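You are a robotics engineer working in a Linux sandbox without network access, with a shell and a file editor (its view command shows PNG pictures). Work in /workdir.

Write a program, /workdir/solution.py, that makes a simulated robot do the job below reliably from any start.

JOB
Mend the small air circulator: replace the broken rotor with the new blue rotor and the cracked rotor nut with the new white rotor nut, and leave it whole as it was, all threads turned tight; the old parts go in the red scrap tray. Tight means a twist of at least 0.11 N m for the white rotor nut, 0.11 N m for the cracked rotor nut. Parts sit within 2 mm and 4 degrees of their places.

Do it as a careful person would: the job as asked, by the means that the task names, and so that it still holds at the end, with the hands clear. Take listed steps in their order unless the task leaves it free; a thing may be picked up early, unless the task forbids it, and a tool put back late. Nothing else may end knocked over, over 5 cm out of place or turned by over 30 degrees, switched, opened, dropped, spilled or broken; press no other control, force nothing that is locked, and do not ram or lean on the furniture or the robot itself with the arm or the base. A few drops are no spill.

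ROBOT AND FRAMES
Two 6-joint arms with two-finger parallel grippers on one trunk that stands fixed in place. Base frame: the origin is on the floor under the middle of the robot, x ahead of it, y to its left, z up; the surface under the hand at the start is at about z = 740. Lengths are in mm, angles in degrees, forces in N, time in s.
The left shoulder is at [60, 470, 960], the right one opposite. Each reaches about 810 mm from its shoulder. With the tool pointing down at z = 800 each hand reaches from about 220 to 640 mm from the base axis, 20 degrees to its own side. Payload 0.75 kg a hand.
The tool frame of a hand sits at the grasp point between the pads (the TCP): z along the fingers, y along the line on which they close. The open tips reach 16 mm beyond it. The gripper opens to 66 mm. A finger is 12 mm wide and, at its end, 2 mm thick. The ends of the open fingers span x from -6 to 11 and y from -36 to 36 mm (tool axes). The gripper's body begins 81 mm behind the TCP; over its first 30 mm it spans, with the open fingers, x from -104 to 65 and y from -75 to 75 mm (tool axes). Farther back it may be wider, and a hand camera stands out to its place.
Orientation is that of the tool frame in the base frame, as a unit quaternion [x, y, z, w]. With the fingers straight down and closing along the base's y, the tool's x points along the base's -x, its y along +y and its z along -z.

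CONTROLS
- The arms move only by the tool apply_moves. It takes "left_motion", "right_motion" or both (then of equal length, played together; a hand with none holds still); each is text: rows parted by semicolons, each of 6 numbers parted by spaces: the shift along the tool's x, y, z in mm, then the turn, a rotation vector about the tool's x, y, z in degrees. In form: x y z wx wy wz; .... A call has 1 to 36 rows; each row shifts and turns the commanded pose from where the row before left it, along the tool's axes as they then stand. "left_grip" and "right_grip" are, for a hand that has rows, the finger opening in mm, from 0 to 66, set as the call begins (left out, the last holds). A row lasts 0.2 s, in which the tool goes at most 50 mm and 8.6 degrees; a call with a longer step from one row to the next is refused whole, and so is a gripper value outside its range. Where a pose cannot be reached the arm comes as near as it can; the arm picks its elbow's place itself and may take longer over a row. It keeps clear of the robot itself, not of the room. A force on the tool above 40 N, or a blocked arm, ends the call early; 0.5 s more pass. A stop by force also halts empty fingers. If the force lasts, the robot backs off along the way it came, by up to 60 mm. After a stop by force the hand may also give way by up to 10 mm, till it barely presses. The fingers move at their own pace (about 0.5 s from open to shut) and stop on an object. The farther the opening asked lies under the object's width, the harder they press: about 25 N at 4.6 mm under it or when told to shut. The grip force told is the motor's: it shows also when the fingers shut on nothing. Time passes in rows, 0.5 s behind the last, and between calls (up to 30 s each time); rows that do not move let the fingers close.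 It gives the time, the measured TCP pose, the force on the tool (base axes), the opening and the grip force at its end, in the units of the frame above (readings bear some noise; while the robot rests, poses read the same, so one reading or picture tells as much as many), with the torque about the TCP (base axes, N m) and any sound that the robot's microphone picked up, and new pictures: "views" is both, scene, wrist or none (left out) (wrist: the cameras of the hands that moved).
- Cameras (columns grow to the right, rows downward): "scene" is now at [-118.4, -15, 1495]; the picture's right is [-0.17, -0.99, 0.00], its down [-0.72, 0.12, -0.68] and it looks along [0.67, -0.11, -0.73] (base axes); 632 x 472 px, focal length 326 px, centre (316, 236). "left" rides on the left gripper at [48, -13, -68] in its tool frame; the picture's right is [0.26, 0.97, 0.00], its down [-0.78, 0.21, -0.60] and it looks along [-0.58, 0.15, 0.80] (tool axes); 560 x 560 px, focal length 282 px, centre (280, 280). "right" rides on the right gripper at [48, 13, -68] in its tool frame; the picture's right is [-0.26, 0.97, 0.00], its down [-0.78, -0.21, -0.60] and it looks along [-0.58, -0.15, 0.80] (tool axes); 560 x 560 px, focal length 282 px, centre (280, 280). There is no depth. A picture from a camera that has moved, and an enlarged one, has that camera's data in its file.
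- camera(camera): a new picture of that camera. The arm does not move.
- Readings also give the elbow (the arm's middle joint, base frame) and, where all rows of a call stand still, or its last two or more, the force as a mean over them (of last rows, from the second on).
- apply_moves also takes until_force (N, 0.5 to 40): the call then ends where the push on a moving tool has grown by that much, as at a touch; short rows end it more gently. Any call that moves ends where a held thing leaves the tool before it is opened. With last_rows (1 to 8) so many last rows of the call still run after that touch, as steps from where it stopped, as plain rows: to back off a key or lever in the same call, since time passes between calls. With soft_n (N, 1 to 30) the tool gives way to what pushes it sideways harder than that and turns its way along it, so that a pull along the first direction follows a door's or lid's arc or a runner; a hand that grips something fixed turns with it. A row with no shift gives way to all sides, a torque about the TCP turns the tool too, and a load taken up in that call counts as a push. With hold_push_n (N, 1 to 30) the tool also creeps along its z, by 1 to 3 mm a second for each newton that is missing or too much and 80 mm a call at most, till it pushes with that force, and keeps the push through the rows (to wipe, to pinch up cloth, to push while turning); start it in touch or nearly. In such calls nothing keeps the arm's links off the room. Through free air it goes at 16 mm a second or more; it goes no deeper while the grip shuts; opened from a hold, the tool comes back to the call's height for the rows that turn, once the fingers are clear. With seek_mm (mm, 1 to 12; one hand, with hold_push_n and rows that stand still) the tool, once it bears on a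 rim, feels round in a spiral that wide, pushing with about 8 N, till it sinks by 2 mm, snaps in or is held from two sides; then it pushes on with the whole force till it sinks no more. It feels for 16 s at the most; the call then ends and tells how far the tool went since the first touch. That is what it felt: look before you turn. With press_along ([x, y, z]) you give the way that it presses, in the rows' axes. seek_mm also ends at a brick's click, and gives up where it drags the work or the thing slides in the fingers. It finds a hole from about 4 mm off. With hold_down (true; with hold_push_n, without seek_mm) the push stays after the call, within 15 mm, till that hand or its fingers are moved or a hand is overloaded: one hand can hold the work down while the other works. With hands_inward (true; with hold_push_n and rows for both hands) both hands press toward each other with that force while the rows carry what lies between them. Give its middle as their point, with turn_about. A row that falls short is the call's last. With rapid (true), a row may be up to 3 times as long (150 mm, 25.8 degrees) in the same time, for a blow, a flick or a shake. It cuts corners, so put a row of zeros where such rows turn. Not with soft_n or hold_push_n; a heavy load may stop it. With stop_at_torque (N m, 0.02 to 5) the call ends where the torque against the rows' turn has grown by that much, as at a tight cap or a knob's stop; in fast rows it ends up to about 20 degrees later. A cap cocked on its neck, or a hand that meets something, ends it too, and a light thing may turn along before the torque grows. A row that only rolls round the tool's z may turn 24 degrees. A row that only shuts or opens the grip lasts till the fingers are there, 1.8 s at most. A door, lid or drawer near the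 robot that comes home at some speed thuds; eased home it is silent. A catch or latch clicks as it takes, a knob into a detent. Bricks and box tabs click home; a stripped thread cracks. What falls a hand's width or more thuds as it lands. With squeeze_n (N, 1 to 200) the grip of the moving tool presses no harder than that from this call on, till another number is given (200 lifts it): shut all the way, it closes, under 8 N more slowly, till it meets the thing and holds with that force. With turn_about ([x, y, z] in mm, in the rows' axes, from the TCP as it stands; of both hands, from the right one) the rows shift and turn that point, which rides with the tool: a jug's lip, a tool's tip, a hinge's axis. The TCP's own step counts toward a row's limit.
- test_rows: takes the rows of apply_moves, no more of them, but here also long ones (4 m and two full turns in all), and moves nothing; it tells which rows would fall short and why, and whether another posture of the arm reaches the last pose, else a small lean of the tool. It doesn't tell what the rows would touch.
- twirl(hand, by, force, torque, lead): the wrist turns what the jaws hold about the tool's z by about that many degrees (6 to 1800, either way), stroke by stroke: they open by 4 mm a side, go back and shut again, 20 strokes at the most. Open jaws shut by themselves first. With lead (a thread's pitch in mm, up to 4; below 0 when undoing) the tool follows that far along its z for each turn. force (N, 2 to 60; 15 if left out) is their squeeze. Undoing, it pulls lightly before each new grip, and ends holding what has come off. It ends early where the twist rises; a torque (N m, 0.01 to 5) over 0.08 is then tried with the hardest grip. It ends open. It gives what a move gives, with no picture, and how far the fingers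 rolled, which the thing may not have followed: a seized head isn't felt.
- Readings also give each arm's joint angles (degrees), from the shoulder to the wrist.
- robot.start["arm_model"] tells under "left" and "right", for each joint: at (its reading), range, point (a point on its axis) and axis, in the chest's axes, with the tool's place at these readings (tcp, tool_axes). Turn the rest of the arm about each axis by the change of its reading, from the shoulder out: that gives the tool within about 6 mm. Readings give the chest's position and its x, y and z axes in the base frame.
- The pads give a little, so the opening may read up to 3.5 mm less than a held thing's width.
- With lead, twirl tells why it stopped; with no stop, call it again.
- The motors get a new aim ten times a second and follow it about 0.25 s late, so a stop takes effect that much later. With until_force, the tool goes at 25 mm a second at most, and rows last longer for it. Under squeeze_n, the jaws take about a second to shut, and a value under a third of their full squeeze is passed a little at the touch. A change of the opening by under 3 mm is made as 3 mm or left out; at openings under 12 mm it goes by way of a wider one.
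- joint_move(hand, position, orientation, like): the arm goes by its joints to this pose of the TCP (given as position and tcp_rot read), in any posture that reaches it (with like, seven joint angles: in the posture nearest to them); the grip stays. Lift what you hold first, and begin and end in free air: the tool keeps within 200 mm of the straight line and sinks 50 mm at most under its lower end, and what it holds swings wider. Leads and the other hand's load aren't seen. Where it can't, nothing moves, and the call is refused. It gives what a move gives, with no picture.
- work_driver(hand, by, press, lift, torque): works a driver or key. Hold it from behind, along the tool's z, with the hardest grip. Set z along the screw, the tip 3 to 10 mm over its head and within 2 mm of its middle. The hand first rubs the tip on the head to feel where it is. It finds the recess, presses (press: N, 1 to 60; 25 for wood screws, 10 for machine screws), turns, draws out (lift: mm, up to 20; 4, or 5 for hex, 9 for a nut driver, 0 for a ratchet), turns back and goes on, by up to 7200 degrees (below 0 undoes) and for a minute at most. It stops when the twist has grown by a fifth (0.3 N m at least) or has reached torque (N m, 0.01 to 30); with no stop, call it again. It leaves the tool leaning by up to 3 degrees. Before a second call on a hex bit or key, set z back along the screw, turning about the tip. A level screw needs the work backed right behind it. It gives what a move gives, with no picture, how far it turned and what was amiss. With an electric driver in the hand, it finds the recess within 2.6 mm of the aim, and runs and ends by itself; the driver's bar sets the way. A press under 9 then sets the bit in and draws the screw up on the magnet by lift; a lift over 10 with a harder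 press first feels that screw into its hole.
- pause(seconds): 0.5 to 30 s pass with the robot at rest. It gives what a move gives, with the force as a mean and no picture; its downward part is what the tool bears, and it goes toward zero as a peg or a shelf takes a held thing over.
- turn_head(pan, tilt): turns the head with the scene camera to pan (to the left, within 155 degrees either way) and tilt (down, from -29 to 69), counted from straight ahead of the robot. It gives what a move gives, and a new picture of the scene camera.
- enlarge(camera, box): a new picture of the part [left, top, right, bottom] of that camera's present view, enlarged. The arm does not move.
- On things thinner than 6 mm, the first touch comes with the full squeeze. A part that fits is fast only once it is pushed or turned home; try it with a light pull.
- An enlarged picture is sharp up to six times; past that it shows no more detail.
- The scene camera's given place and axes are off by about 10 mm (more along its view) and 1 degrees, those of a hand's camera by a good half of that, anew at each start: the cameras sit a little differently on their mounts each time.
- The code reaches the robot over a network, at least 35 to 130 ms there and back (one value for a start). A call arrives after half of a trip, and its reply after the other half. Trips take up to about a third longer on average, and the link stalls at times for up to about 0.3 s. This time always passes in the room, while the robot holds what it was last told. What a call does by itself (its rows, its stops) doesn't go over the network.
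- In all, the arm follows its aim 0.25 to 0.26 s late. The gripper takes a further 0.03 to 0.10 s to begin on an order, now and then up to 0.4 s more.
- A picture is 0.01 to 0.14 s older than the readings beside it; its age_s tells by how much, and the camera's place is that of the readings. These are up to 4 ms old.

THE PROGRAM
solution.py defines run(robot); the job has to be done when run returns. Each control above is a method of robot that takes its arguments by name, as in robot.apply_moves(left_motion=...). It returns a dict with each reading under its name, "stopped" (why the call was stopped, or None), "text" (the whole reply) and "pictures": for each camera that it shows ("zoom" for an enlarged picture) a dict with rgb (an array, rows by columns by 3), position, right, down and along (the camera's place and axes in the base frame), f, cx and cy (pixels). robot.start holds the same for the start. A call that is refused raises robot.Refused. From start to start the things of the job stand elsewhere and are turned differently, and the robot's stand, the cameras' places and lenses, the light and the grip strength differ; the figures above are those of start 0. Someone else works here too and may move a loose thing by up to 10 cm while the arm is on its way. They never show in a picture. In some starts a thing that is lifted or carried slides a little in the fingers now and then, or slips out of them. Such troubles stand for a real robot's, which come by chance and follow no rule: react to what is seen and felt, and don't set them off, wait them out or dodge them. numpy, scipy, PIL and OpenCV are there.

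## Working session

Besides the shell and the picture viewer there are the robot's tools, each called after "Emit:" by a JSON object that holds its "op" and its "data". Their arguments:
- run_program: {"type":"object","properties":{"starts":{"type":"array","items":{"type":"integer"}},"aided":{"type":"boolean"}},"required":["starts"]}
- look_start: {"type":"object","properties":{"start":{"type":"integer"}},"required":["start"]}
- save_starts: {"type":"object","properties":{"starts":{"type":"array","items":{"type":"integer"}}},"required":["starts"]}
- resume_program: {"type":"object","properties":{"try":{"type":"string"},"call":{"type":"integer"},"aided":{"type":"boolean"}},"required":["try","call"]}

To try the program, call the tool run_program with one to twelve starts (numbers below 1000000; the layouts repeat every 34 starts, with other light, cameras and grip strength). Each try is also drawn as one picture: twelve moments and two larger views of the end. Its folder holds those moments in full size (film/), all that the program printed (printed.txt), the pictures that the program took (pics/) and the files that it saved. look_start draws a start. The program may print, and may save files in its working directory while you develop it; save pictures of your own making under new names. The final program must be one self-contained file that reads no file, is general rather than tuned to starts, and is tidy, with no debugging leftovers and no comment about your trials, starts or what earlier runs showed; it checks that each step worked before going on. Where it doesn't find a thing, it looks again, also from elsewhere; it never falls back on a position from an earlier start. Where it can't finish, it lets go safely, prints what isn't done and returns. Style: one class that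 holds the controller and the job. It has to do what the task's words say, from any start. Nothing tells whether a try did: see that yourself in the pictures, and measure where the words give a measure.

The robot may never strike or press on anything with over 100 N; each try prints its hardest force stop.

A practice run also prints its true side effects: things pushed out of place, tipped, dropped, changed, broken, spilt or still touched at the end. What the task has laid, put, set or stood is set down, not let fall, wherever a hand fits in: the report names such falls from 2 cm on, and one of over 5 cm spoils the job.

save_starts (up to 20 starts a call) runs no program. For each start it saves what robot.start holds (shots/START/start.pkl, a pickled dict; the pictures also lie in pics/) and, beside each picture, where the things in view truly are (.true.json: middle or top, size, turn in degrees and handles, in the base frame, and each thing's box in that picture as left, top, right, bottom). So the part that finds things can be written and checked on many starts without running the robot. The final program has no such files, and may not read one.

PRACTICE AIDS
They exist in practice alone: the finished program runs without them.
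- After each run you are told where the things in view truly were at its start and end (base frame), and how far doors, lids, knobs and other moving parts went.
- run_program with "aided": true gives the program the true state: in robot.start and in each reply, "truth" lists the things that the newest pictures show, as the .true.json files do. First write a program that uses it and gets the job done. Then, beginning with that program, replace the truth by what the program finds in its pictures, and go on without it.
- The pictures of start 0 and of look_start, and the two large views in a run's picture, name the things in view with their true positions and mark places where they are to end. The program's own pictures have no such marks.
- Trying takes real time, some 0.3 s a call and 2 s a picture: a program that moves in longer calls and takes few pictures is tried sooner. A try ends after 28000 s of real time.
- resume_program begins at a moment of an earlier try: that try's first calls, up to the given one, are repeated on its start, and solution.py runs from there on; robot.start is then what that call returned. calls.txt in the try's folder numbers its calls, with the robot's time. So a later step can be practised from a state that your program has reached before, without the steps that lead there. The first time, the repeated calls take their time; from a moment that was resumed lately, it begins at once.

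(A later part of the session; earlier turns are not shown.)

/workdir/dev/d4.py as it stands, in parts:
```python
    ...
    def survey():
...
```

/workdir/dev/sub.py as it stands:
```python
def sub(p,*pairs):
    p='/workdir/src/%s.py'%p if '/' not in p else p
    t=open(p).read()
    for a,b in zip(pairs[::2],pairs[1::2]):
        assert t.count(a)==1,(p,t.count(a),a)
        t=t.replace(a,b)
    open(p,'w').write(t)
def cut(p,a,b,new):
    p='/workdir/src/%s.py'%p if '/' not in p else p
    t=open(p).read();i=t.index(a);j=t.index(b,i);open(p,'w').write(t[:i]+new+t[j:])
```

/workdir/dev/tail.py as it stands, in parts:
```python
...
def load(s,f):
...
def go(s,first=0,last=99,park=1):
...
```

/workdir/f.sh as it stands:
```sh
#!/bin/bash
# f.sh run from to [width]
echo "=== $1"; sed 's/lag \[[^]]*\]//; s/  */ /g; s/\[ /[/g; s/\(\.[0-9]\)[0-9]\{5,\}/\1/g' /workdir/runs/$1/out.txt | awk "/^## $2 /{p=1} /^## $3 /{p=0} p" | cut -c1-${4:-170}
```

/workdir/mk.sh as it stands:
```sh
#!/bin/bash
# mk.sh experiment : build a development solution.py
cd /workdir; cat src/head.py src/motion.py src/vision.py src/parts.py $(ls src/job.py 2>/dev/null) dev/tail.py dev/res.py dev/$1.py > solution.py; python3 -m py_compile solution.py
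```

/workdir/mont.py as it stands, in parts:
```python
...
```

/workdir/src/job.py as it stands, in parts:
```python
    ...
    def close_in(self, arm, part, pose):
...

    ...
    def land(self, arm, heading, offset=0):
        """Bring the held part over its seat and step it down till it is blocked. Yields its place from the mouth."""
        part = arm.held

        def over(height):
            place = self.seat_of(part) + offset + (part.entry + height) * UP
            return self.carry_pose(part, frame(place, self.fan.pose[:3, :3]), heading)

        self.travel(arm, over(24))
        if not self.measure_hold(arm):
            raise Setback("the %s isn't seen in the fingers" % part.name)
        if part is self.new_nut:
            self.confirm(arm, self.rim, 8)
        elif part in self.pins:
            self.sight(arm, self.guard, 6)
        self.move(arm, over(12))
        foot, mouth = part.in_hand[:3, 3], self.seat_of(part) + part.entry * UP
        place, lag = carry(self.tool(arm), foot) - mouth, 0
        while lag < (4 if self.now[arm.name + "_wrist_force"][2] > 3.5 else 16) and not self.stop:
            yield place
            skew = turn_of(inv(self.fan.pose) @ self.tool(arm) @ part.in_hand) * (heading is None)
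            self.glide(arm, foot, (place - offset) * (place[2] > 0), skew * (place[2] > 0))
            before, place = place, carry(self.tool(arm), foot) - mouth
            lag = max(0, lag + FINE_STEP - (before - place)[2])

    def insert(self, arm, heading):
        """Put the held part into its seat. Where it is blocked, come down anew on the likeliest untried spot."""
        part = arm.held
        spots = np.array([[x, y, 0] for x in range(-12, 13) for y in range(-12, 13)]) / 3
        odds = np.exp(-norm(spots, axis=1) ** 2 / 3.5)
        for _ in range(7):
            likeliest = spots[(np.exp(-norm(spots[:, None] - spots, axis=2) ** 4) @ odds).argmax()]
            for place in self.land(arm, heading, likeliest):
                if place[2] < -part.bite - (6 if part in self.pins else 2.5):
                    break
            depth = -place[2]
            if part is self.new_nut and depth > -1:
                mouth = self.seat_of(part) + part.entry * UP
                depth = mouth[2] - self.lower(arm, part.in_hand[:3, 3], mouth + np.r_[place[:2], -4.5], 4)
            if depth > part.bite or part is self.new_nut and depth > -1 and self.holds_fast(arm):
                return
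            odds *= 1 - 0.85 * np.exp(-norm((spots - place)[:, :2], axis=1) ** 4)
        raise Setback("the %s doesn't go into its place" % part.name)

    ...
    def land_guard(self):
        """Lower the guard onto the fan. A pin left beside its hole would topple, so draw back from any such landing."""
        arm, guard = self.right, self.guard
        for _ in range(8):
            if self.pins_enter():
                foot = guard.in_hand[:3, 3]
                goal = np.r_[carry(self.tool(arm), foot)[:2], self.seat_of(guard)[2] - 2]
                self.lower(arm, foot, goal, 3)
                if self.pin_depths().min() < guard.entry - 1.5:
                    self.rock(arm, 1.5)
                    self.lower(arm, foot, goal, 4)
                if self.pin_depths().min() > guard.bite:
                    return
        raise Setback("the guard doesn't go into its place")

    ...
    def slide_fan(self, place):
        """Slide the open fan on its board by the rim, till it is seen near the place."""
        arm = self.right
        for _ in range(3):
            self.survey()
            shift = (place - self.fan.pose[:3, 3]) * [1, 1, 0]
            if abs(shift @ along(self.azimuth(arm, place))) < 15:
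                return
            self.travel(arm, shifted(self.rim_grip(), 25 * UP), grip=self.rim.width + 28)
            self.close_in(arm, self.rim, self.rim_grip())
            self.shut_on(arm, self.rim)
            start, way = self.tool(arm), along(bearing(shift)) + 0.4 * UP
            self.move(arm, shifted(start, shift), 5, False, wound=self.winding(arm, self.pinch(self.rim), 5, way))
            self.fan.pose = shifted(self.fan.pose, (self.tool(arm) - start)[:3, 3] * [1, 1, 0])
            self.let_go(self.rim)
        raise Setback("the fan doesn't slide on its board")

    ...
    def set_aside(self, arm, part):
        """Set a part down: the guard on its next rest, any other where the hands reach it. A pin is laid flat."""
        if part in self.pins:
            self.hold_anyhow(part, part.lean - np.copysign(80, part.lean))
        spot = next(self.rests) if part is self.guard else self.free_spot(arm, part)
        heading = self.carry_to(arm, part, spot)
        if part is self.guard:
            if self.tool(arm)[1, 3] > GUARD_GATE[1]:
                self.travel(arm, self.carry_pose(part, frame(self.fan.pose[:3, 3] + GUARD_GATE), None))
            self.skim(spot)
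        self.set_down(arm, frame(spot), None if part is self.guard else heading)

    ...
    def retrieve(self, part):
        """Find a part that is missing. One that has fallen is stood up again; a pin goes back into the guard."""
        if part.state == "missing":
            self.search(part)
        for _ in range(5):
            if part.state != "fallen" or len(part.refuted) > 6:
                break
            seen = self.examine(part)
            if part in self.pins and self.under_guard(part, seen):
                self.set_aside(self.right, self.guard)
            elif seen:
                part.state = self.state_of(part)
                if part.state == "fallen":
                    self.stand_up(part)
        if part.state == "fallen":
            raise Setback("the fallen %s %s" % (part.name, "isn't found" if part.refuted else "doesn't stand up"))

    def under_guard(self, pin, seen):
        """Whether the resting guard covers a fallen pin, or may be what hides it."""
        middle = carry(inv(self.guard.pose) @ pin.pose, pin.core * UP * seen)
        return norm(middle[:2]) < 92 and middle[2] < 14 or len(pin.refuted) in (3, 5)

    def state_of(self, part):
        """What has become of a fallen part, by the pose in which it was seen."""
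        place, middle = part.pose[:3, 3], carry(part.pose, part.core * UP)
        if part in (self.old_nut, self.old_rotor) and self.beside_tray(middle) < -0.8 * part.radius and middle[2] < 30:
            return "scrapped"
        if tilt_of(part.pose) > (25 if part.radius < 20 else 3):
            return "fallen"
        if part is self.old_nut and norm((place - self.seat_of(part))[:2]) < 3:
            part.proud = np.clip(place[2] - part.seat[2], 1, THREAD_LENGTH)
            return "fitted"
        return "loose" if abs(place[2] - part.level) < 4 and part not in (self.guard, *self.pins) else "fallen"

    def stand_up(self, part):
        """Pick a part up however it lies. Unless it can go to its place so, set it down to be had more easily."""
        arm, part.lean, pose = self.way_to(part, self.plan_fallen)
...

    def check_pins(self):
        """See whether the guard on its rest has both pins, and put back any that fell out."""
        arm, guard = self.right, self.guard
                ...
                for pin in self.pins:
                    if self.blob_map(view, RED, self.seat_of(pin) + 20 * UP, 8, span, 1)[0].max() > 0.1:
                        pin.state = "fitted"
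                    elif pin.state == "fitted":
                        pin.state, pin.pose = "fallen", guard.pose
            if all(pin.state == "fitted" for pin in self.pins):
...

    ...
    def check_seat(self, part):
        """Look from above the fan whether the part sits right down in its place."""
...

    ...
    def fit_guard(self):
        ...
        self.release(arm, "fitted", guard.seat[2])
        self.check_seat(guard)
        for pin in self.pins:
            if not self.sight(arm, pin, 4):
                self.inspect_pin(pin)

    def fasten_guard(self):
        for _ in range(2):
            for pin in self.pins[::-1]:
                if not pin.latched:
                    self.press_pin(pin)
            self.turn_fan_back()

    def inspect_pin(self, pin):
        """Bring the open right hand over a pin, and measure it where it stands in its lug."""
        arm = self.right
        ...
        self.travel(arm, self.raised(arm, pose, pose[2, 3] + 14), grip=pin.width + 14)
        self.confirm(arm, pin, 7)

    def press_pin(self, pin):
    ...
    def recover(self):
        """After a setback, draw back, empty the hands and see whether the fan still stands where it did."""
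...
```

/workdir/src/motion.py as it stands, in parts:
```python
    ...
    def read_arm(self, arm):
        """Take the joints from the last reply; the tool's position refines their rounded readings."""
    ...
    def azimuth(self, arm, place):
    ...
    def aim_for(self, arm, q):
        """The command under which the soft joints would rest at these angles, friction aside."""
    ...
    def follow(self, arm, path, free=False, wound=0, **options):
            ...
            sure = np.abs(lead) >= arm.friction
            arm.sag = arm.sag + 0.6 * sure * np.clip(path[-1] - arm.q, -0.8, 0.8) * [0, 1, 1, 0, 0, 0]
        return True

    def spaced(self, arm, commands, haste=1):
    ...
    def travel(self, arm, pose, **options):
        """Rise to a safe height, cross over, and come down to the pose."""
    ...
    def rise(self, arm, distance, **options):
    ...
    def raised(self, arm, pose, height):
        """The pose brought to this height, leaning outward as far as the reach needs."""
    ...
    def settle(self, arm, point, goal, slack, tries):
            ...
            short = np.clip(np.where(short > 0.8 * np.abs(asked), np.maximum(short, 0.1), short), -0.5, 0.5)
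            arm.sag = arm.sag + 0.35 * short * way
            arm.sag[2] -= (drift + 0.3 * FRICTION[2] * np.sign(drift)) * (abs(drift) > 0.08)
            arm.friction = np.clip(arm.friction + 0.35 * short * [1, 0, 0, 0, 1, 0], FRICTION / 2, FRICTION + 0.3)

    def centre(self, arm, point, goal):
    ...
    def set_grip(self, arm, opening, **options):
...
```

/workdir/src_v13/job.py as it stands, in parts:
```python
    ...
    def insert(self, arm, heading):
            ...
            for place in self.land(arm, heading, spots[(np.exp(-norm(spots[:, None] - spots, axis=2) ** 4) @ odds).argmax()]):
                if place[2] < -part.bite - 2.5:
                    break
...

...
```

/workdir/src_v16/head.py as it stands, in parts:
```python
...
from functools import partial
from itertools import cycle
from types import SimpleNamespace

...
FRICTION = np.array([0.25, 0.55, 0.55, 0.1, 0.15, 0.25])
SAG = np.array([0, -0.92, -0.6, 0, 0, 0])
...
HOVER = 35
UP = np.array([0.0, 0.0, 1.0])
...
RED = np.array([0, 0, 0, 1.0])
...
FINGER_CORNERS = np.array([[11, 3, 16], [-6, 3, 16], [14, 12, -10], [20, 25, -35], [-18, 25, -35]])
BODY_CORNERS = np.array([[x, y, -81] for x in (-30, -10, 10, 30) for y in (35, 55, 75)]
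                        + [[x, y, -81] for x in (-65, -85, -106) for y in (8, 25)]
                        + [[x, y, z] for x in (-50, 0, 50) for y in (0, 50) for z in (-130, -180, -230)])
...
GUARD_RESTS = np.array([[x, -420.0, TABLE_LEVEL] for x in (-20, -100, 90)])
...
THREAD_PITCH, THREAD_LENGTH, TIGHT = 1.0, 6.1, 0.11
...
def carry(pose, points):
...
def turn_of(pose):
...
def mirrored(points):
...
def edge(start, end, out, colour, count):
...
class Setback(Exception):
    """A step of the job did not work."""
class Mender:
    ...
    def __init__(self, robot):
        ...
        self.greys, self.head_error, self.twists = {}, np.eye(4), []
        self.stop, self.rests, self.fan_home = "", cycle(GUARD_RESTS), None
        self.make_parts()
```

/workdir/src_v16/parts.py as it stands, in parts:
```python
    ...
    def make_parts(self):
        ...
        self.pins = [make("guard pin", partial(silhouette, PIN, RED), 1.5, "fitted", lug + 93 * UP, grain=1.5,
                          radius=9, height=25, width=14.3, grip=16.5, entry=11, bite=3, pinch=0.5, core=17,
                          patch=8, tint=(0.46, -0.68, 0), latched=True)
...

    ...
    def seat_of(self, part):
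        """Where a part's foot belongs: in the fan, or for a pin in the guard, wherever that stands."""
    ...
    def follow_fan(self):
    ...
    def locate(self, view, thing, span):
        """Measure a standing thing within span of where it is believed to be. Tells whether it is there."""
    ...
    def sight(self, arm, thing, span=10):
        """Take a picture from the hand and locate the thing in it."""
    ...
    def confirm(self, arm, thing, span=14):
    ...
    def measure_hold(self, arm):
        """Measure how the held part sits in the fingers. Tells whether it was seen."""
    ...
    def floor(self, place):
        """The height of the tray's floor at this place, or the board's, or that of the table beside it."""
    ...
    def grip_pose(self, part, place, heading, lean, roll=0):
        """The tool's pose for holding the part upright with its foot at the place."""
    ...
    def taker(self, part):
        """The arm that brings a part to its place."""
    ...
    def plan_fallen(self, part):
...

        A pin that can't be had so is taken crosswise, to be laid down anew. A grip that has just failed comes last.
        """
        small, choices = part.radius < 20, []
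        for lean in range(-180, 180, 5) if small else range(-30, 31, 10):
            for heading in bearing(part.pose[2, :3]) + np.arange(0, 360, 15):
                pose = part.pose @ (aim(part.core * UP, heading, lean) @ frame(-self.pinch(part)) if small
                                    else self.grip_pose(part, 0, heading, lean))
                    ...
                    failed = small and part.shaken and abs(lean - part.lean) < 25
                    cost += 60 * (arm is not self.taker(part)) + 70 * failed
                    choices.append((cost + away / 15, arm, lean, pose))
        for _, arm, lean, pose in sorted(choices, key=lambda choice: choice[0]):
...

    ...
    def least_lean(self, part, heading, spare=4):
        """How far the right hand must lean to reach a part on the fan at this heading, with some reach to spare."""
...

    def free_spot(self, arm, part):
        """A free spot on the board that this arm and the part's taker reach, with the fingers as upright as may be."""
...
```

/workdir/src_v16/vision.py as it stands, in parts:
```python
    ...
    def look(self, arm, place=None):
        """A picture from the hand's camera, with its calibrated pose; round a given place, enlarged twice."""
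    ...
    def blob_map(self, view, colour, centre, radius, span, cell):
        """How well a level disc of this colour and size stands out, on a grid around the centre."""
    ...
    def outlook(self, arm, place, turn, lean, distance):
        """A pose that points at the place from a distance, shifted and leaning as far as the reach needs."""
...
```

```bash
cd /workdir && python3 - <<'EOF'
exec(open('/workdir/dev/sub.py').read())
sub('motion','''            arm.sag = arm.sag + 0.35 * short * way
            arm.sag[2] -= (drift + 0.3 * FRICTION[2] * np.sign(drift)) * (abs(drift) > 0.08)
''','''            sag = arm.sag + 0.35 * short * way
            sag[2] -= (drift + 0.3 * FRICTION[2] * np.sign(drift)) * (abs(drift) > 0.08)
            arm.sag = np.clip(sag, SAG - 0.55, SAG + 0.55)
''')
sub('head','''[[x, y, -81] for x in (-65, -85, -106) for y in (8, 25)]''','''[[x, y, z] for x in (-65, -85, -106) for y in (8, 25) for z in (-81, -110, -140)]''')
sub('parts','''        A pin that can't be had so is taken crosswise, to be laid down anew. A grip that has just failed comes last.
        """
        small, choices = part.radius < 20, []
''','''        A pin that can't be had so is taken crosswise, to be laid down anew.
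        A grip that has just failed comes last, as does one with a finger on the board's edge.
        """
        small, choices = part.radius < 20, []
        tips = mirrored(FINGER_CORNERS[:2] + [0, part.width / 2 + 9, 0])
''','''                    cost += 60 * (arm is not self.taker(part)) + 70 * failed
''','''                    on_edge = any(self.floor(tip) > part.level for tip in carry(pose, tips))
                    cost += 60 * (arm is not self.taker(part)) + 70 * failed + 90 * on_edge
''')
sub('job','''        if part is self.old_nut and norm((place - self.seat_of(part))[:2]) < 3:
            part.proud = np.clip(place[2] - part.seat[2], 1, THREAD_LENGTH)
            return "fitted"
''','''        if part is self.old_nut and norm((place - self.seat_of(part))[:2]) < 3:
            part.proud = np.clip(place[2] - part.seat[2], 1, THREAD_LENGTH)
            return "fitted"
        if part in self.pins and norm(place - self.seat_of(part)) < 6:
            part.shaken = False
            return "fitted"
''','''                    if self.blob_map(view, RED, self.seat_of(pin) + 20 * UP, 8, span, 1)[0].max() > 0.1:
                        pin.state = "fitted"
''','''                    score = self.blob_map(view, RED, self.seat_of(pin) + 20 * UP, 8, span, 1)[0].max()
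                    if score > 0.1 and not pin.shaken:
                        pin.state = "fitted"
''','''        """See whether the guard on its rest has both pins, and put back any that fell out."""''','''        """See whether the guard on its rest has both pins, and put back any that toppled or fell out."""''',
'''        self.check_seat(guard)
        for pin in self.pins:
            if not self.sight(arm, pin, 4):
                self.inspect_pin(pin)
''','''        self.check_seat(guard)
        if not self.pins_stand():
            raise Setback("a guard pin has toppled in its lug")

    def pins_stand(self):
        """See from above the fan whether both pins stand in their lugs, and look closely at a doubtful one."""
        doubtful = [not self.sight(self.right, pin, 4) for pin in self.pins]
        for pin, doubt in zip(self.pins, doubtful):
            pin.shaken = doubt
            pin.shaken = doubt and not self.inspect_pin(pin)
        return not any(pin.shaken for pin in self.pins)
''','''            self.survey()
            self.set_aside(self.right, self.guard)
''','''            self.survey()
            self.pins_stand()
            self.set_aside(self.right, self.guard)
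''','''        """Bring the open right hand over a pin, and measure it where it stands in its lug."""''','''        """Bring the open right hand over a pin, and measure it. Tells whether it stands in its lug."""''',
'''        self.confirm(arm, pin, 7)
''','''        return self.sight(arm, pin, 7)
''','''        self.inspect_pin(pin)
        self.set_grip(arm, 0)
''','''        if not self.inspect_pin(pin):
            raise Setback("the guard pin isn't seen standing in its lug")
        self.set_grip(arm, 0)
''')
EOF
./f.sh 103_start373 2 3 170 | grep -v "SETBACK" | awk '/can.t reach/{p=NR} {a[NR]=$0} END{for(i=p-8;i<p+42;i++)print a[i]}' | grep -v "loc fan \|survey"
```

```text
 225 loc fan's rim h63 s0.88 o0 [-3.6 -8.8 -0.2] y-2.1 t0.0 T [-3, -9, 0] y-9 t0
 tw 230 270 p5.2 [0.9 -0.4 9.8] Mz -0.05 j6 -0.15 
 234 loc fan's rim h60 s0.85 o0 [-4. -9. -0.2] y-2.1 t0.1 T [-4, -9, 0] y-9 t0
 tw 238 269 p6.0 [-1.3 -1.8 10.2] Mz -0.06 j6 -0.25 
 242 loc fan's rim h68 s0.91 o0 [-3.8 -8.9 -0.3] y-2.1 t0.1 T [-4, -9, 0] y-9 t0
 tw 246 270 p6.1 [-1.1 -1.9 12.4] Mz -0.07 j6 -0.15 
 248 loc fan's rim h61 s0.81 o0 [-3.4 -9. -0.1] y-2.1 t0.1 T [-4, -9, 0] y-9 t0
 253 hold cracked rotor nut h34 s0.79 o3 d [0.3 -8.4 -0. ] [-1.9 -1.1 2.5] [-159.7 80.5 27.5] y64.8 t8.6 T [-160, 79, 24] y86 t12
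While putting the cracked rotor nut in the tray: the right arm can't reach a place it needs.
 258 loc fan's rim h171 s0.95 o1 [-4.6 -8.8 1.1] y-2.1 t0.5 T 
 STOP 259 apply_moves stopped in row 12 (right hand): the held thing left the tool; the commanded pose is now the measured one
 SOUND 259 thud
 LOSE cracked rotor nut [-154.6 -208. 182.6] y28.3 t8.9
While putting the cracked rotor nut in the tray: the cracked rotor nut slipped out of the fingers.
 263 loc fan's rim h171 s0.95 o1 [-4.6 -8.8 1.1] y-2.1 t0.5 T 
 266 loc fan's rim h89 s0.90 o0 [-4.2 -9.1 -0. ] y-2.1 t0.1 T [-4, -9, 0] y-9 t0
 search cracked rotor nut [-157.5 -258. 0. ] y0.0 t0.0 T [-159, -258, 0] y174 t180
 281 examine cracked rotor nut s0.53 mid [-159.1 -258.2 10.3] t176 T [([-159.0, -258.0, 9.0], 180)]
 planfallen right rel -125 tool tilt 51 q [65. 35. 123. -53. 62. 160.] room -3
 planfallen right rel -125 tool tilt 51 q [65. 35. 123. -53. 62. 160.] room -3
While putting the cracked rotor nut in the tray: the fingers met something on the way to the cracked rotor nut.
 308 loc fan's rim h170 s0.94 o1 [-4.7 -8.8 1.2] y-9.2 t0.5 T 
 311 loc fan's rim h72 s0.99 o0 [-3.9 -8.9 -0.3] y-9.2 t0.1 T [-4, -9, 0] y-9 t0
 315 loc fan's rim h75 s0.94 o1 [-3.8 -9. -0.2] y94.0 t0.2 T [-4, -9, 0] y-9 t0
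 319 loc fan's rim h78 s0.96 o0 [-3.9 -9.3 -0.2] y-9.0 t0.1 T [-4, -9, 0] y-9 t0
 323 loc fan's rim h91 s0.93 o0 [-4.1 -9.1 -0.3] y72.0 t0.1 T [-4, -9, 0] y-9 t0
While putting the cracked rotor nut in the tray: the fan isn't seen where it should be.
 330 loc fan's rim h170 s0.94 o1 [-4.7 -8.8 1.2] y-9.0 t0.5 T 
 333 loc fan's rim h85 s0.91 o0 [-3.9 -9.1 -0.2] y-9.0 t0.1 T [-4, -9, 0] y-9 t0
 search cracked rotor nut [-155.5 -260. 0. ] y39.1 t0.0 T [-159, -258, 0] y174 t180
 351 examine cracked rotor nut s0.53 mid [-159. -257.4 14.9] t9 T [([-159.0, -258.0, 9.0], 180)]
 planfallen right rel 0 tool tilt 9 q [41. 20. 126. -13. 39. 17.] room 11
 planfallen right rel 0 tool tilt 9 q [41. 20. 126. -13. 39. 17.] room 11
 356 lower [-158.7 -257.2 13.9] to 14.9/1: [-158.7 -257.2]
 shut 357 pt [-158.4 -257.2 13.9] F [0.6 0.8 0.3] Mz 0.02 gap 25.8
 STOP 361 apply_moves stopped in row 11 (right hand): the held thing left the tool; the commanded pose is now the measured one
 LOSE cracked rotor nut [-161.6 78.1 28.8] y49.4 t0.2
While putting the cracked rotor nut in the tray: the cracked rotor nut slipped out of the fingers.
 368 loc fan's rim h170 s0.94 o1 [-4.7 -8.9 1.1] y-9.2 t0.6 T 
 371 loc fan's rim h90 s0.90 o0 [-4.1 -8.9 0. ] y-9.2 t0.1 T [-4, -9, 0] y-9 t0
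 search cracked rotor nut [-160. 77.5 0. ] y0.0 t0.0 T [-162, 80, 0] y187 t180
 389 examine cracked rotor nut s0.63 mid [-161.1 79.8 9.7] t173 T [([-162.0, 80.0, 9.0], 180)]
 planfallen left rel -175 tool tilt 3 q [61. 43. 82. -4. 56. -46.] room 12
 planfallen left rel -175 tool tilt 3 q [61. 43. 82. -4. 56. -46.] room 12
```

```bash
cd /workdir && python3 mont.py 3 0.8 "runs/103_start373/o_311_fan's_rim.jpg" "runs/103_start373/o_319_fan's_rim.jpg" "runs/103_start373/o_333_fan.jpg"; sed -n 53,73p dev/tail.py
```

```text
def spy(s,verbose=True):
    last={};M=Mender
    def match(view,relative,shape,*a,**k):
        r=M.match(s,view,relative,shape,*a,**k);last.update(r=r,view=view,shape=shape,rs=last.get('rs',[])[-3:]+[r]);return r
    def show():
        r=last['r'];return 'h%d s%.2f o%.0f'%(r.hits,r.share,r.odds)
    def save(tag):
        v,r=last['view'],last['r'];im=np.clip(v.image*s.greys[v.camera],0,255)[...,::-1].astype(np.uint8).copy()
        for u in s.project(v,carry(r.pose,last['shape'](inv(r.pose)[:3,3])[:,:3])):
            if abs(u).max()<2000: cv2.circle(im,(int(u[0]),int(u[1])),1,(0,255,0) if s.shown(v,u) else (0,0,255),-1)
        cv2.imwrite('o_%03d_%s.jpg'%(s.robot.n(),tag.replace(' ','_')),im)
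        raw=np.clip(v.image*s.greys[v.camera],0,255)[...,::-1].round().astype(np.uint8)
        pickle.dump(dict(view={k:x for k,x in vars(v).items() if k not in('image','hidden')},png=cv2.imencode('.png',raw)[1],hid=cv2.imencode('.png',v.hidden)[1],grey=s.greys[v.camera],tag=tag,pose=r.pose,before=last.get('before')),open('o_%03d.pkl'%s.robot.n(),'wb'))
    def locate(view,thing,span):
        last['before']=dict(pose=thing.pose,level=thing.level,span=span,states=[p.state for p in s.parts])
        ok=M.locate(s,view,thing,span)
        save(thing.name)
        print('  ',s.robot.n(),'loc' if ok else 'NOLOC',thing.name,show(),ps(view.pose@last['r'].pose),'T',truth(s,thing.name,(s.fan if thing is s.rim else thing).pose[:3,3]));return ok
    def measure_hold(arm):
        p=arm.held;b=p.in_hand;last['before']=dict(in_hand=b,lens=s.lens(arm,arm.fit),states=[p.state for p in s.parts]);ok=M.measure_hold(s,arm);save('held '+p.name)
        print('  ',s.robot.n(),'hold' if ok else 'NOHOLD',p.name,show(),'d',step_of(p.in_hand@inv(b))[3:],p.in_hand[:3,3]-b[:3,3],ps(s.tool(arm)@p.in_hand),'T',truth(s,p.name,(s.tool(arm)@p.in_hand)[:3,3]));return ok
```

View /workdir/pics/m.png

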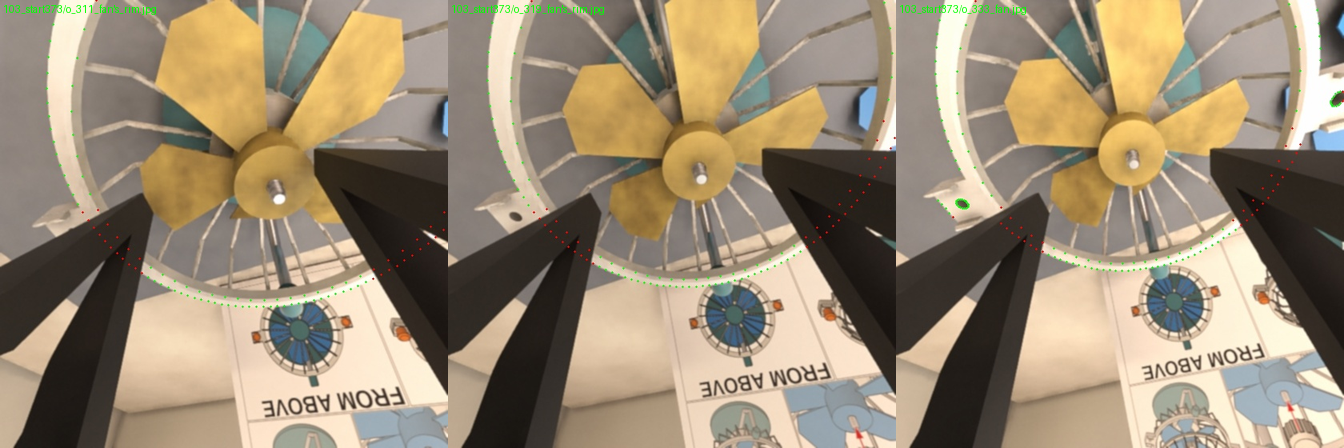

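```bash
cd /workdir && python3 - <<'EOF'
import pickle
L=pickle.load(open('/workdir/runs/103_start373/log.pkl','rb'))
for n in [265,*range(282,334)]:
    l=L[n];r=l[2]
    if 'right_position' in r and l[0]!='camera': print(n,l[0][:5],r['right_position'],[round(x) for x in r['right_joint angles']],[round(x) for x in r['right_wrist_force']],(r.get('stopped') or '')[:20])
EOF
```

```text
265 apply [473.0, -42.3, 909.5] [46, 51, 0, 37, -1, 85, 51] [-5, -7, -1] 
282 joint [338.9, -321.9, 899.6] [19, 4, 0, 119, 16, 64, -117] [-4, -2, 0] 
283 apply [299.3, -273.8, 902.9] [50, 12, 0, 110, -16, 80, 30] [-3, -3, 0] 
284 apply [269.4, -241.6, 904.4] [72, 16, 0, 116, -41, 83, 143] [0, 1, 2] 
285 apply [270.1, -236.8, 811.0] [73, 30, 0, 117, -44, 71, 155] [-1, -3, 2] 
286 apply [273.0, -242.2, 805.2] [72, 30, 0, 118, -45, 70, 155] [0, 0, 2] 
287 apply [253.5, -226.7, 810.7] [74, 31, 0, 114, -38, 74, 152] [0, -4, 1] 
288 apply [249.7, -228.5, 811.3] [74, 31, 0, 114, -37, 75, 152] [0, -4, 2] 
289 apply [249.4, -228.4, 811.3] [74, 31, 0, 114, -37, 75, 152] [0, -2, 0] 
290 apply [249.4, -228.3, 810.7] [74, 31, 0, 114, -37, 75, 152] [0, -1, 2] 
291 apply [249.4, -228.3, 810.7] [74, 31, 0, 114, -37, 75, 152] [-1, -1, 1] 
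292 apply [252.9, -231.9, 797.9] [73, 32, 0, 114, -37, 73, 152] [1, 0, 2] 
293 apply [252.9, -231.8, 797.8] [73, 32, 0, 114, -37, 73, 152] [-1, 0, 1] 
294 apply [247.8, -232.2, 802.2] [74, 32, 0, 114, -37, 75, 152] [0, 0, -3] 
295 apply [250.7, -234.0, 797.4] [73, 33, 0, 114, -37, 74, 152] [-1, -2, 2] 
296 apply [250.6, -234.1, 797.2] [73, 33, 0, 114, -37, 74, 152] [0, -2, 2] 
297 apply [247.8, -234.7, 799.8] [74, 33, 0, 114, -37, 75, 152] [0, 0, -2] 
298 apply [247.8, -234.7, 799.7] [74, 33, 0, 114, -37, 75, 152] [1, 1, -3] 
299 apply [247.8, -234.7, 799.7] [74, 33, 0, 114, -37, 75, 152] [0, 2, -2] 
300 apply [247.8, -234.7, 799.7] [74, 33, 0, 114, -37, 75, 152] [0, 1, -2] 
301 apply [247.8, -234.7, 799.7] [74, 33, 0, 114, -37, 75, 152] [0, 1, -2] 
302 apply [248.4, -233.6, 799.3] [74, 33, 0, 114, -37, 74, 152] [1, 0, -2] 
303 apply [248.2, -233.3, 800.3] [74, 33, 0, 114, -37, 74, 152] [1, 2, -3] 
304 apply [248.7, -232.9, 800.9] [74, 33, 0, 114, -37, 74, 152] [1, 2, -2] 
305 joint [240.4, -261.6, 885.9] [74, 20, 0, 117, -35, 88, 142] [1, 3, -2] 
306 apply [286.2, -466.3, 956.2] [2, -17, 0, 128, -1, 75, 4] [1, 1, -2] 
307 apply [286.2, -466.3, 956.2] [2, -17, 0, 128, -1, 75, 4] [0, 2, -2] 
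309 joint [286.5, -467.3, 956.5] [2, -17, 0, 128, -1, 75, 4] [0, 0, -2] 
310 apply [458.6, -58.7, 867.6] [46, 52, 0, 44, -1, 84, 58] [-6, -8, 0] 
312 apply [446.2, -69.2, 885.4] [46, 51, 0, 42, -1, 91, 58] [-6, -7, 0] 
313 joint [446.2, -69.2, 885.4] [46, 51, 0, 42, -1, 91, 58] [-7, -7, -1] 
314 apply [453.2, -46.4, 873.0] [47, 52, 0, 42, -1, 84, -44] [-5, -6, 0] 
316 apply [443.0, -57.5, 881.3] [47, 52, 0, 40, -1, 90, -44] [-3, -2, -1] 
317 joint [443.0, -57.5, 881.3] [47, 52, 0, 40, -1, 90, -44] [-3, -4, -2] 
318 apply [462.8, -52.8, 880.9] [46, 52, 0, 42, 0, 84, 58] [0, 1, -1] 
320 apply [453.1, -62.9, 882.7] [46, 52, 0, 41, 0, 89, 58] [-1, 1, -2] 
321 joint [453.1, -62.9, 882.7] [46, 52, 0, 41, 0, 89, 58] [0, 0, -1] 
322 apply [460.0, -43.0, 887.9] [47, 52, 0, 40, -1, 85, -22] [-4, -3, 0] 
324 apply [453.4, -50.3, 875.3] [47, 52, 0, 42, -1, 85, -22] [1, 2, 0] 
325 apply [453.2, -50.4, 875.0] [47, 52, 0, 42, -1, 85, -22] [2, 2, 2] 
326 apply [445.3, -59.7, 892.7] [47, 50, 0, 43, -1, 88, -22] [1, 1, -2] 
327 apply [437.0, -67.8, 891.9] [47, 50, 0, 44, -1, 91, -22] [0, 0, -1] 
328 joint [437.0, -67.8, 891.9] [47, 50, 0, 44, -1, 91, -22] [-1, -1, -2] 
329 apply [295.9, -466.6, 973.4] [2, -19, 0, 126, -1, 76, 4] [4, 0, 0] 
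331 joint [295.9, -466.6, 973.4] [2, -19, 0, 126, -1, 76, 4] [4, 0, 1] 
332 apply [465.5, -49.1, 893.1] [46, 51, 0, 41, 0, 84, 58] [-8, -8, -1] 
```

```bash
cd /workdir && python3 - <<'EOF'
exec(open('/workdir/dev/sub.py').read())
sub('motion','''            sag = arm.sag + 0.35 * short * way
            sag[2] -= (drift + 0.3 * FRICTION[2] * np.sign(drift)) * (abs(drift) > 0.08)
            arm.sag = np.clip(sag, SAG - 0.55, SAG + 0.55)
''','''            change = 0.35 * short * way
            change[2] = -(drift + 0.3 * FRICTION[2] * np.sign(drift)) * (abs(drift) > 0.08)
            self.learn_sag(arm, change)
''','''            arm.sag = arm.sag + 0.6 * sure * np.clip(path[-1] - arm.q, -0.8, 0.8) * [0, 1, 1, 0, 0, 0]
        return True
''','''            self.learn_sag(arm, 0.6 * sure * np.clip(path[-1] - arm.q, -0.8, 0.8) * (SAG != 0))
        return True

    @staticmethod
    def learn_sag(arm, change):
        """Keep the learnt sag within bounds: a joint that was blocked would teach nonsense."""
        arm.sag = np.clip(arm.sag + change, SAG - 0.55, SAG + 0.55)
''')
EOF
cat > dev/d5.py <<'EOF'
def main(s):
    load(s,'103_start371/s06');s.robot.base=758
    a=s.right;s.read_arm(a);s.read_arm(s.left);a.command=s.aim_for(a,a.q);a.in_step=False
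    s.guard.state='fitted';s.follow_fan()
    s.check_seat(s.guard);print('STAND',s.pins_stand())
    s.recover()
    go(s,6,99)
VERBOSE=False
EOF
./mk.sh d5
```

```text
(no output)
```

Emit:
{"op": "resume_program", "data": {"try": "103_start371", "call": 758, "aided": true}}

```text
start 371: the program ran to its end; ended at 2272 s after 502 calls; force stops 0; side effects: sf work is still touched; picture: runs/104_start371/film.png
truly, at the start (base frame, mm): blue rotor middle [485.0, 50.0, 763.0], turned 99.0 degrees; front guard middle [520.0, -135.0, 864.0], turned -90.0 degrees; white rotor nut middle [366.0, -328.0, 758.0], turned -154.0 degrees; guard pin middle [520.0, -227.0, 854.0], turned -90.0 degrees; broken rotor middle [513.0, -138.0, 835.0], turned -90.0 degrees; cracked rotor nut middle [520.0, -135.0, 858.0], turned -90.0 degrees; red scrap tray top [500.0, 219.0, 753.0], turned -90.0 degrees; small fan body middle [520.0, -135.0, 804.0], turned -90.0 degrees; red scrap tray middle [500.0, 219.0, 760.0], turned -90.0 degrees; fan parts board middle [500.0, -70.0, 750.0], turned -90.0 degrees
truly, at the end (base frame, mm): blue rotor middle [520.0, -139.0, 835.0], turned 59.0 degrees; front guard middle [504.0, -553.0, 761.0], turned -87.0 degrees; white rotor nut middle [518.0, -141.0, 858.0], turned -84.0 degrees; guard pin middle [446.0, -463.0, 747.0], turned -84.0 degrees; broken rotor middle [527.0, 208.0, 767.0], turned -41.0 degrees; cracked rotor nut middle [426.0, 215.0, 762.0], turned 8.0 degrees; red scrap tray top [500.0, 219.0, 753.0], turned -90.0 degrees; small fan body middle [518.0, -141.0, 804.0], turned -101.0 degrees; fan parts board middle [501.0, -70.0, 750.0], turned -90.0 degrees; red scrap tray middle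 [500.0, 219.0, 760.0], turned -90.0 degrees
```

```bash
cd /workdir && sed 's/  */ /g; s/\[ /[/g' runs/104_start371/out.txt | grep -v "loc fan\|SETBACK" | cut -c1-190 | head -70
```

```text
 762 loc guard h110 s0.66 o4 [-2.3 -5.6 94. ] y-10.9 t0.5 T [-2, -6, 94] y-11 t0
 763 loc guard pin h43 s0.70 o1 [-19.4 -97.1 93.5] y-10.4 t0.0 T [-19, -97, 94] y-22 t0
 764 NOLOC guard pin h8 s0.16 o0 [10.8 83.7 93. ] y-10.4 t0.0 T [10, 83, 93] y-13 t39
 768 NOLOC guard pin h19 s0.32 o1 [12.5 80.9 90. ] y-10.4 t1.0 T [10, 83, 93] y-13 t39
STAND False
## 6 fitting the guard
 781 loc guard pin h45 s0.71 o1 [-19.3 -97.5 93.6] y-10.4 t0.0 T [-19, -97, 94] y-22 t0
 782 NOLOC guard pin h7 s0.14 o1 [11.6 84.2 89.7] y-10.4 t1.5 T [10, 83, 93] y-13 t39
 786 NOLOC guard pin h23 s0.38 o1 [12.6 80.4 89.9] y-10.4 t1.0 T [10, 83, 93] y-13 t39
 786 approach right guard hd -6 lean 5 roll 0
 797 lower [-2.2 -5.9 132.2] to 129.5/1: 131.2/-0.4 130.8/0.3 130.4/0.3 129.9/0.7 [-2.3 -5.4]
 shut 798 pt [-1.6 -6.3 130.9] lag [-0.2 0.9 0.6 0.1 -0.2 -0. ] F [1.8 1.5 7.5] Mz 0.08 gap 40.4
 799 creep [-2.1 -6.3 98.8] 0 err [-1.1 -0.9 -3.3] Fz -4.3
 800 creep [-2.1 -6.3 98.8] -2 err [-0.3 0. -1. ] Fz -1.6
 809 hold guard h67 s0.41 o0 d [-0.3 0.1 0.7] [-0.3 0. 0.4] [-20.1 -420.4 20.8] y-0.8 t0.2 T [-20, -420, 21] y-1 t0
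 816 loc guard h136 s0.87 o1 [-18.8 -419.6 -9.4] y0.1 t0.1 T [-18, -419, -9] y0 t0
 816 loc guard h163 s0.84 o1 [-18.7 -419.7 -9.5] y0.1 t0.2 T [-18, -419, -9] y0 t0
 search guard pin [-24.5 -334. -9. ] y0.1 t0.0 T [-24, -329, -10] y0 t41 [-18, -511, -9] y-11 t2
 832 examine guard pin s0.96 mid [-24.4 -329.4 7.5] t38 T [([-24.0, -329.0, 7.0], 41), ([-18.0, -511.0, 4.0], 2)]
 planfallen right rel -25 tool tilt 13 q [-2. 28. 112. 11. 27. -28.] room -29
 planfallen right rel -25 tool tilt 13 q [-2. 28. 112. 11. 27. -28.] room -29
 842 lower [-26.6 -331.1 12. ] to 11.1/1: 11.5/2.7 [-26.3 -331.3]
 shut 843 pt [-26.8 -331.6 11.2] lag [0.3 0.6 -0. 0.1 0. -0. ] F [-2. -0.1 3.2] Mz 0.09 gap 15.5
 848 hold guard pin h24 s1.00 o1 d [-0. -2. -0.] [3.4 -0.1 0.5] [-21.8 -325.2 23.6] y-96.9 t2.0 T [-21, -324, 24] y262 t5
 849 NOLOC guard h36 s0.55 o0 [-19.3 -420.9 -9. ] y4.2 t0.1 T [-19, -420, -9] y3 t0
 873 land guard pin n23 z0 13 at [1.2 -1.1 0.6 -0. ] end [1.3 -0.3 -0.7 -0. ] F4
 876 hold guard pin h24 s1.00 o0 d [-0. -0.1 -0. ] [-0.1 -0. 0. ] [-21.5 -328.1 18.7] y-96.7 t0.4 T [-20, -328, 19] y262 t3
 877 NOLOC guard h37 s0.46 o0 [-17.9 -420.4 -8.8] y-29.9 t0.1 T [-17, -420, -9] y4 t0
 904 land guard pin [-0.3 0. 0. ] n26 z0 14 at [-0.7 0.8 0.1 -0. ] end [0.2 0.6 -1.2 -0. ] F4
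 907 hold guard pin h24 s1.00 o0 d [0. -0.2 0. ] [-0.1 0. -0. ] [-19.5 -328.5 21.6] y-96.9 t0.3 T [-19, -328, 22] y262 t3
 908 NOLOC guard h29 s0.40 o0 [-18.6 -419.9 -8.7] y21.1 t0.1 T [-18, -420, -9] y3 t0
 932 land guard pin [0. -1. 0.] n23 z0 13 at [-0.4 -0.4 0.6 -0. ] end [-0.1 0.3 -3.2 -0. ] F5
 939 loc guard h135 s0.86 o1 [-17.9 -415.4 -9.6] y5.5 t0.2 T [-18, -415, -9] y4 t0
 939 loc guard h162 s0.84 o1 [-17.8 -415.8 -9.3] y3.8 t0.2 T [-18, -415, -9] y4 t0
 search guard pin [-69.5 -330.5 -9. ] y5.5 t0.0 T [-74, -328, -15] y6 t81 [-11, -507, -11] y-1 t12
 955 examine guard pin s0.94 mid [-73.9 -328.4 -1.2] t79 T [([-74.0, -328.0, -2.0], 81), ([-11.0, -507.0, 4.0], 12)]
 planfallen right rel -80 tool tilt 1 q [0. 29. 113. 2. 37. 168.] room -20
 planfallen right rel -80 tool tilt 1 q [0. 29. 113. 2. 37. 168.] room -20
While fitting the guard: the fingers met something on the way to the guard pin.
 981 loc guard h172 s0.85 o1 [-16.3 -417.9 -9.2] y3.4 t0.2 T [-16, -417, -9] y3 t0
 981 loc guard h171 s0.84 o1 [-16.3 -417.9 -9.2] y3.1 t0.2 T [-16, -417, -9] y3 t0
 search guard pin [-72.5 -328. -9. ] y-50.3 t0.0 T [-74, -328, -15] y6 t81 [-10, -509, -11] y-3 t13
 997 examine guard pin s0.92 mid [-73.8 -328.3 -1.4] t80 T [([-74.0, -328.0, -2.0], 81), ([-10.0, -509.0, 3.0], 13)]
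 planfallen right rel -80 tool tilt 0 q [0. 29. 112. 2. 37. 168.] room -18
 planfallen right rel -80 tool tilt 0 q [0. 29. 112. 2. 37. 168.] room -18
While fitting the guard: the fingers met something on the way to the guard pin.
 1023 loc guard h170 s0.83 o1 [-16.1 -417.8 -9.3] y3.1 t0.2 T [-16, -417, -9] y3 t0
 1023 loc guard h170 s0.83 o1 [-16.1 -417.8 -9.3] y3.1 t0.2 T [-16, -417, -9] y3 t0
 search guard pin [-72.5 -328. -9. ] y-52.1 t0.0 T [-74, -328, -15] y6 t81 [-10, -509, -11] y-3 t13
 1039 examine guard pin s0.93 mid [-73.8 -328.3 -1.7] t80 T [([-74.0, -328.0, -2.0], 81), ([-10.0, -509.0, 3.0], 13)]
 planfallen right rel -80 tool tilt 0 q [0. 29. 112. 2. 37. 168.] room -17
 planfallen right rel -80 tool tilt 0 q [0. 29. 112. 2. 37. 168.] room -17
While fitting the guard: the fingers met something on the way to the guard pin.
 1065 loc guard h170 s0.83 o0 [-16.3 -417.9 -9.2] y3.2 t0.2 T [-16, -417, -9] y3 t0
 1065 loc guard h170 s0.83 o0 [-16.3 -417.9 -9.2] y3.2 t0.2 T [-16, -417, -9] y3 t0
 search guard pin [-71. -326.5 -9. ] y18.3 t0.0 T [-74, -328, -15] y6 t81 [-10, -509, -11] y-3 t13
 1081 examine guard pin s0.94 mid [-73.8 -328.4 -1.7] t80 T [([-74.0, -328.0, -2.0], 81), ([-10.0, -509.0, 3.0], 13)]
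 planfallen right rel -80 tool tilt 0 q [0. 29. 112. 2. 38. 169.] room -18
 planfallen right rel -80 tool tilt 0 q [0. 29. 112. 2. 38. 169.] room -18
While fitting the guard: the fingers met something on the way to the guard pin.
 1107 loc guard h171 s0.84 o1 [-16.3 -417.9 -9.3] y3.1 t0.2 T [-16, -417, -9] y3 t0
 1107 loc guard h171 s0.84 o1 [-16.3 -417.9 -9.3] y3.1 t0.2 T [-16, -417, -9] y3 t0
 search guard pin [-72.5 -327.5 -9. ] y-23.1 t0.0 T [-74, -328, -15] y6 t81 [-10, -509, -11] y-3 t13
 1123 examine guard pin s0.92 mid [-73.5 -328.3 -1.5] t80 T [([-74.0, -328.0, -2.0], 81), ([-10.0, -509.0, 3.0], 13)]
 planfallen right rel -80 tool tilt 0 q [0. 29. 112. 2. 38. 169.] room -18
 planfallen right rel -80 tool tilt 0 q [0. 29. 112. 2. 38. 169.] room -18
While fitting the guard: the fingers met something on the way to the guard pin.
 1149 loc guard h176 s0.86 o1 [-16.4 -418. -9.5] y3.3 t0.2 T [-16, -417, -9] y3 t0
 1149 loc guard h175 s0.86 o1 [-16.4 -418. -9.5] y3.3 t0.2 T [-16, -417, -9] y3 t0
 search guard pin [-72.5 -327.5 -9. ] y-56.3 t0.0 T [-74, -328, -15] y6 t81 [-10, -509, -11] y-3 t13
```

```bash
cd /workdir && python3 - <<'EOF'
exec(open('/workdir/dev/sub.py').read())
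sub('head','from itertools import cycle\n','',
'''        self.stop, self.rests, self.fan_home = "", cycle(GUARD_RESTS), None''','''        self.stop, self.fan_home = "", None''')
sub('parts','entry=11, bite=3,','entry=11, bite=5.5,','''    def free_spot(self, arm, part):''','''    def guard_rest(self):
        """The first rest for the guard that is clear of fallen pins, and of where it stands now."""
        places = [part.pose[:2, 3] for part in self.pins if part.state == "fallen"]
        places += [self.guard.pose[:2, 3]] * (self.guard.state == "loose")
        return max(GUARD_RESTS, key=lambda rest: min([140] + [norm(rest[:2] - place) for place in places]))

    def free_spot(self, arm, part):''')
sub('job','''the guard on its next rest,''','''the guard on a rest,''','''next(self.rests)''','''self.guard_rest()''',
'''-part.bite - (6 if part in self.pins else 2.5):''','''-part.bite - 2.5:''',
'''        self.travel(arm, over(24))
        if not self.measure_hold(arm):''','''        if part in self.pins:
            self.sight_guard()
        self.travel(arm, over(24))
        if not self.measure_hold(arm):''',
'''        elif part in self.pins:
            self.sight(arm, self.guard, 6)
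''','',
'''        return norm(middle[:2]) < 92 and middle[2] < 14''','''        return norm(middle[:2]) < 110 and middle[2] < 14''',
'''        """Whether the resting guard covers a fallen pin, or may be what hides it."""''','''        """Whether the resting guard bars the way to a fallen pin, or may be what hides it."""''',
'''        arm, guard = self.right, self.guard
        for _ in range(5):
            self.travel(arm, self.outlook(arm, guard.pose[:3, 3], 0, 0, 150), grip=66)
            view = self.look(arm)
            for span in (20, 7):
                if not self.locate(view, guard, 30):
                    guard.state = "fallen"
                    raise Setback("the guard isn't seen on its rest")
                for pin in self.pins:
''','''        for _ in range(5):
            view = self.sight_guard()
            for span in (20, 7):
                self.locate(view, self.guard, 30)
                for pin in self.pins:
''','''pin.state, pin.pose = "fallen", guard.pose''','''pin.state, pin.pose = "fallen", self.guard.pose''',
'''    def check_pins(self):''','''    def sight_guard(self):
        """Measure the guard on its rest from above. Gives the view."""
        arm, guard = self.right, self.guard
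        self.travel(arm, self.outlook(arm, guard.pose[:3, 3], 0, 0, 150), grip=None if arm.held else 66)
        view = self.look(arm)
        if not self.locate(view, guard, 30) and not arm.held:
            guard.state = "fallen"
            raise Setback("the guard isn't seen on its rest")
        return view

    def check_pins(self):''',
'''        """See from above the fan whether both pins stand in their lugs, and look closely at a doubtful one."""
        doubtful = [not self.sight(self.right, pin, 4) for pin in self.pins]
        for pin, doubt in zip(self.pins, doubtful):
            pin.shaken = doubt
            pin.shaken = doubt and not self.inspect_pin(pin)
        return not any(pin.shaken for pin in self.pins)
''','''        """See from above the fan whether both pins stand in their lugs, and try to right one that doesn't."""
        for pin in self.pins:
            pin.shaken = not self.sight(self.right, pin, 4)
        for pin in self.pins:
            if pin.shaken and not self.inspect_pin(pin):
                self.right_pin(pin)
                self.inspect_pin(pin)
        return not any(pin.shaken for pin in self.pins)

    def right_pin(self, pin):
        """Draw the fingers together along the rim, round a pin that leans in its lug, till it drops into its hole."""
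        arm, seat = self.right, self.seat_of(pin)
        heading = self.azimuth(arm, seat)
        roll = turn_of(self.fan.pose) + 90 - heading
        pose = self.grip_pose(pin, seat + 1.5 * UP, heading, self.least_lean(pin, heading), roll)
        self.travel(arm, self.raised(arm, pose, pose[2, 3] + HOVER), grip=52)
        self.close_in(arm, pin, pose)
        for opening in (*range(40, 19, -4), 16.5, 24):
            self.set_grip(arm, opening)
        self.rise(arm, 20)
''',
'''        return self.sight(arm, pin, 7)
''','''        pin.shaken = not self.sight(arm, pin, 7)
        return not pin.shaken
''')
EOF
grep -n "rests" dev/*.py | head; sed -i 's/^    s.recover()$/    if not any(p.shaken for p in s.pins): return go(s,7,99)\n    s.recover()/' dev/d5.py; ./mk.sh d5
```

```text
(no output)
```

Emit:
{"op": "resume_program", "data": {"try": "103_start371", "call": 758, "aided": true}}

```text
start 371: the program ran to its end; ended at 1837 s after 359 calls; force stops 0; side effects: none; picture: runs/105_start371/film.png
truly, at the start (base frame, mm): blue rotor middle [485.0, 50.0, 763.0], turned 99.0 degrees; front guard middle [520.0, -135.0, 864.0], turned -90.0 degrees; white rotor nut middle [366.0, -328.0, 758.0], turned -154.0 degrees; guard pin middle [520.0, -227.0, 854.0], turned -90.0 degrees; broken rotor middle [513.0, -138.0, 835.0], turned -90.0 degrees; cracked rotor nut middle [520.0, -135.0, 858.0], turned -90.0 degrees; red scrap tray top [500.0, 219.0, 753.0], turned -90.0 degrees; small fan body middle [520.0, -135.0, 804.0], turned -90.0 degrees; red scrap tray middle [500.0, 219.0, 760.0], turned -90.0 degrees; fan parts board middle [500.0, -70.0, 750.0], turned -90.0 degrees
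truly, at the end (base frame, mm): blue rotor middle [519.0, -139.0, 835.0], turned 59.0 degrees; front guard middle [518.0, -141.0, 864.0], turned -101.0 degrees; guard pin middle [535.0, -51.0, 854.0], turned -137.0 degrees; guard pin middle [500.0, -232.0, 854.0], turned -112.0 degrees; broken rotor middle [527.0, 208.0, 767.0], turned -41.0 degrees; cracked rotor nut middle [426.0, 216.0, 762.0], turned 8.0 degrees; red scrap tray top [500.0, 219.0, 753.0], turned -90.0 degrees; red scrap tray middle [500.0, 219.0, 760.0], turned -90.0 degrees; small fan body middle [518.0, -141.0, 804.0], turned -101.0 degrees
```

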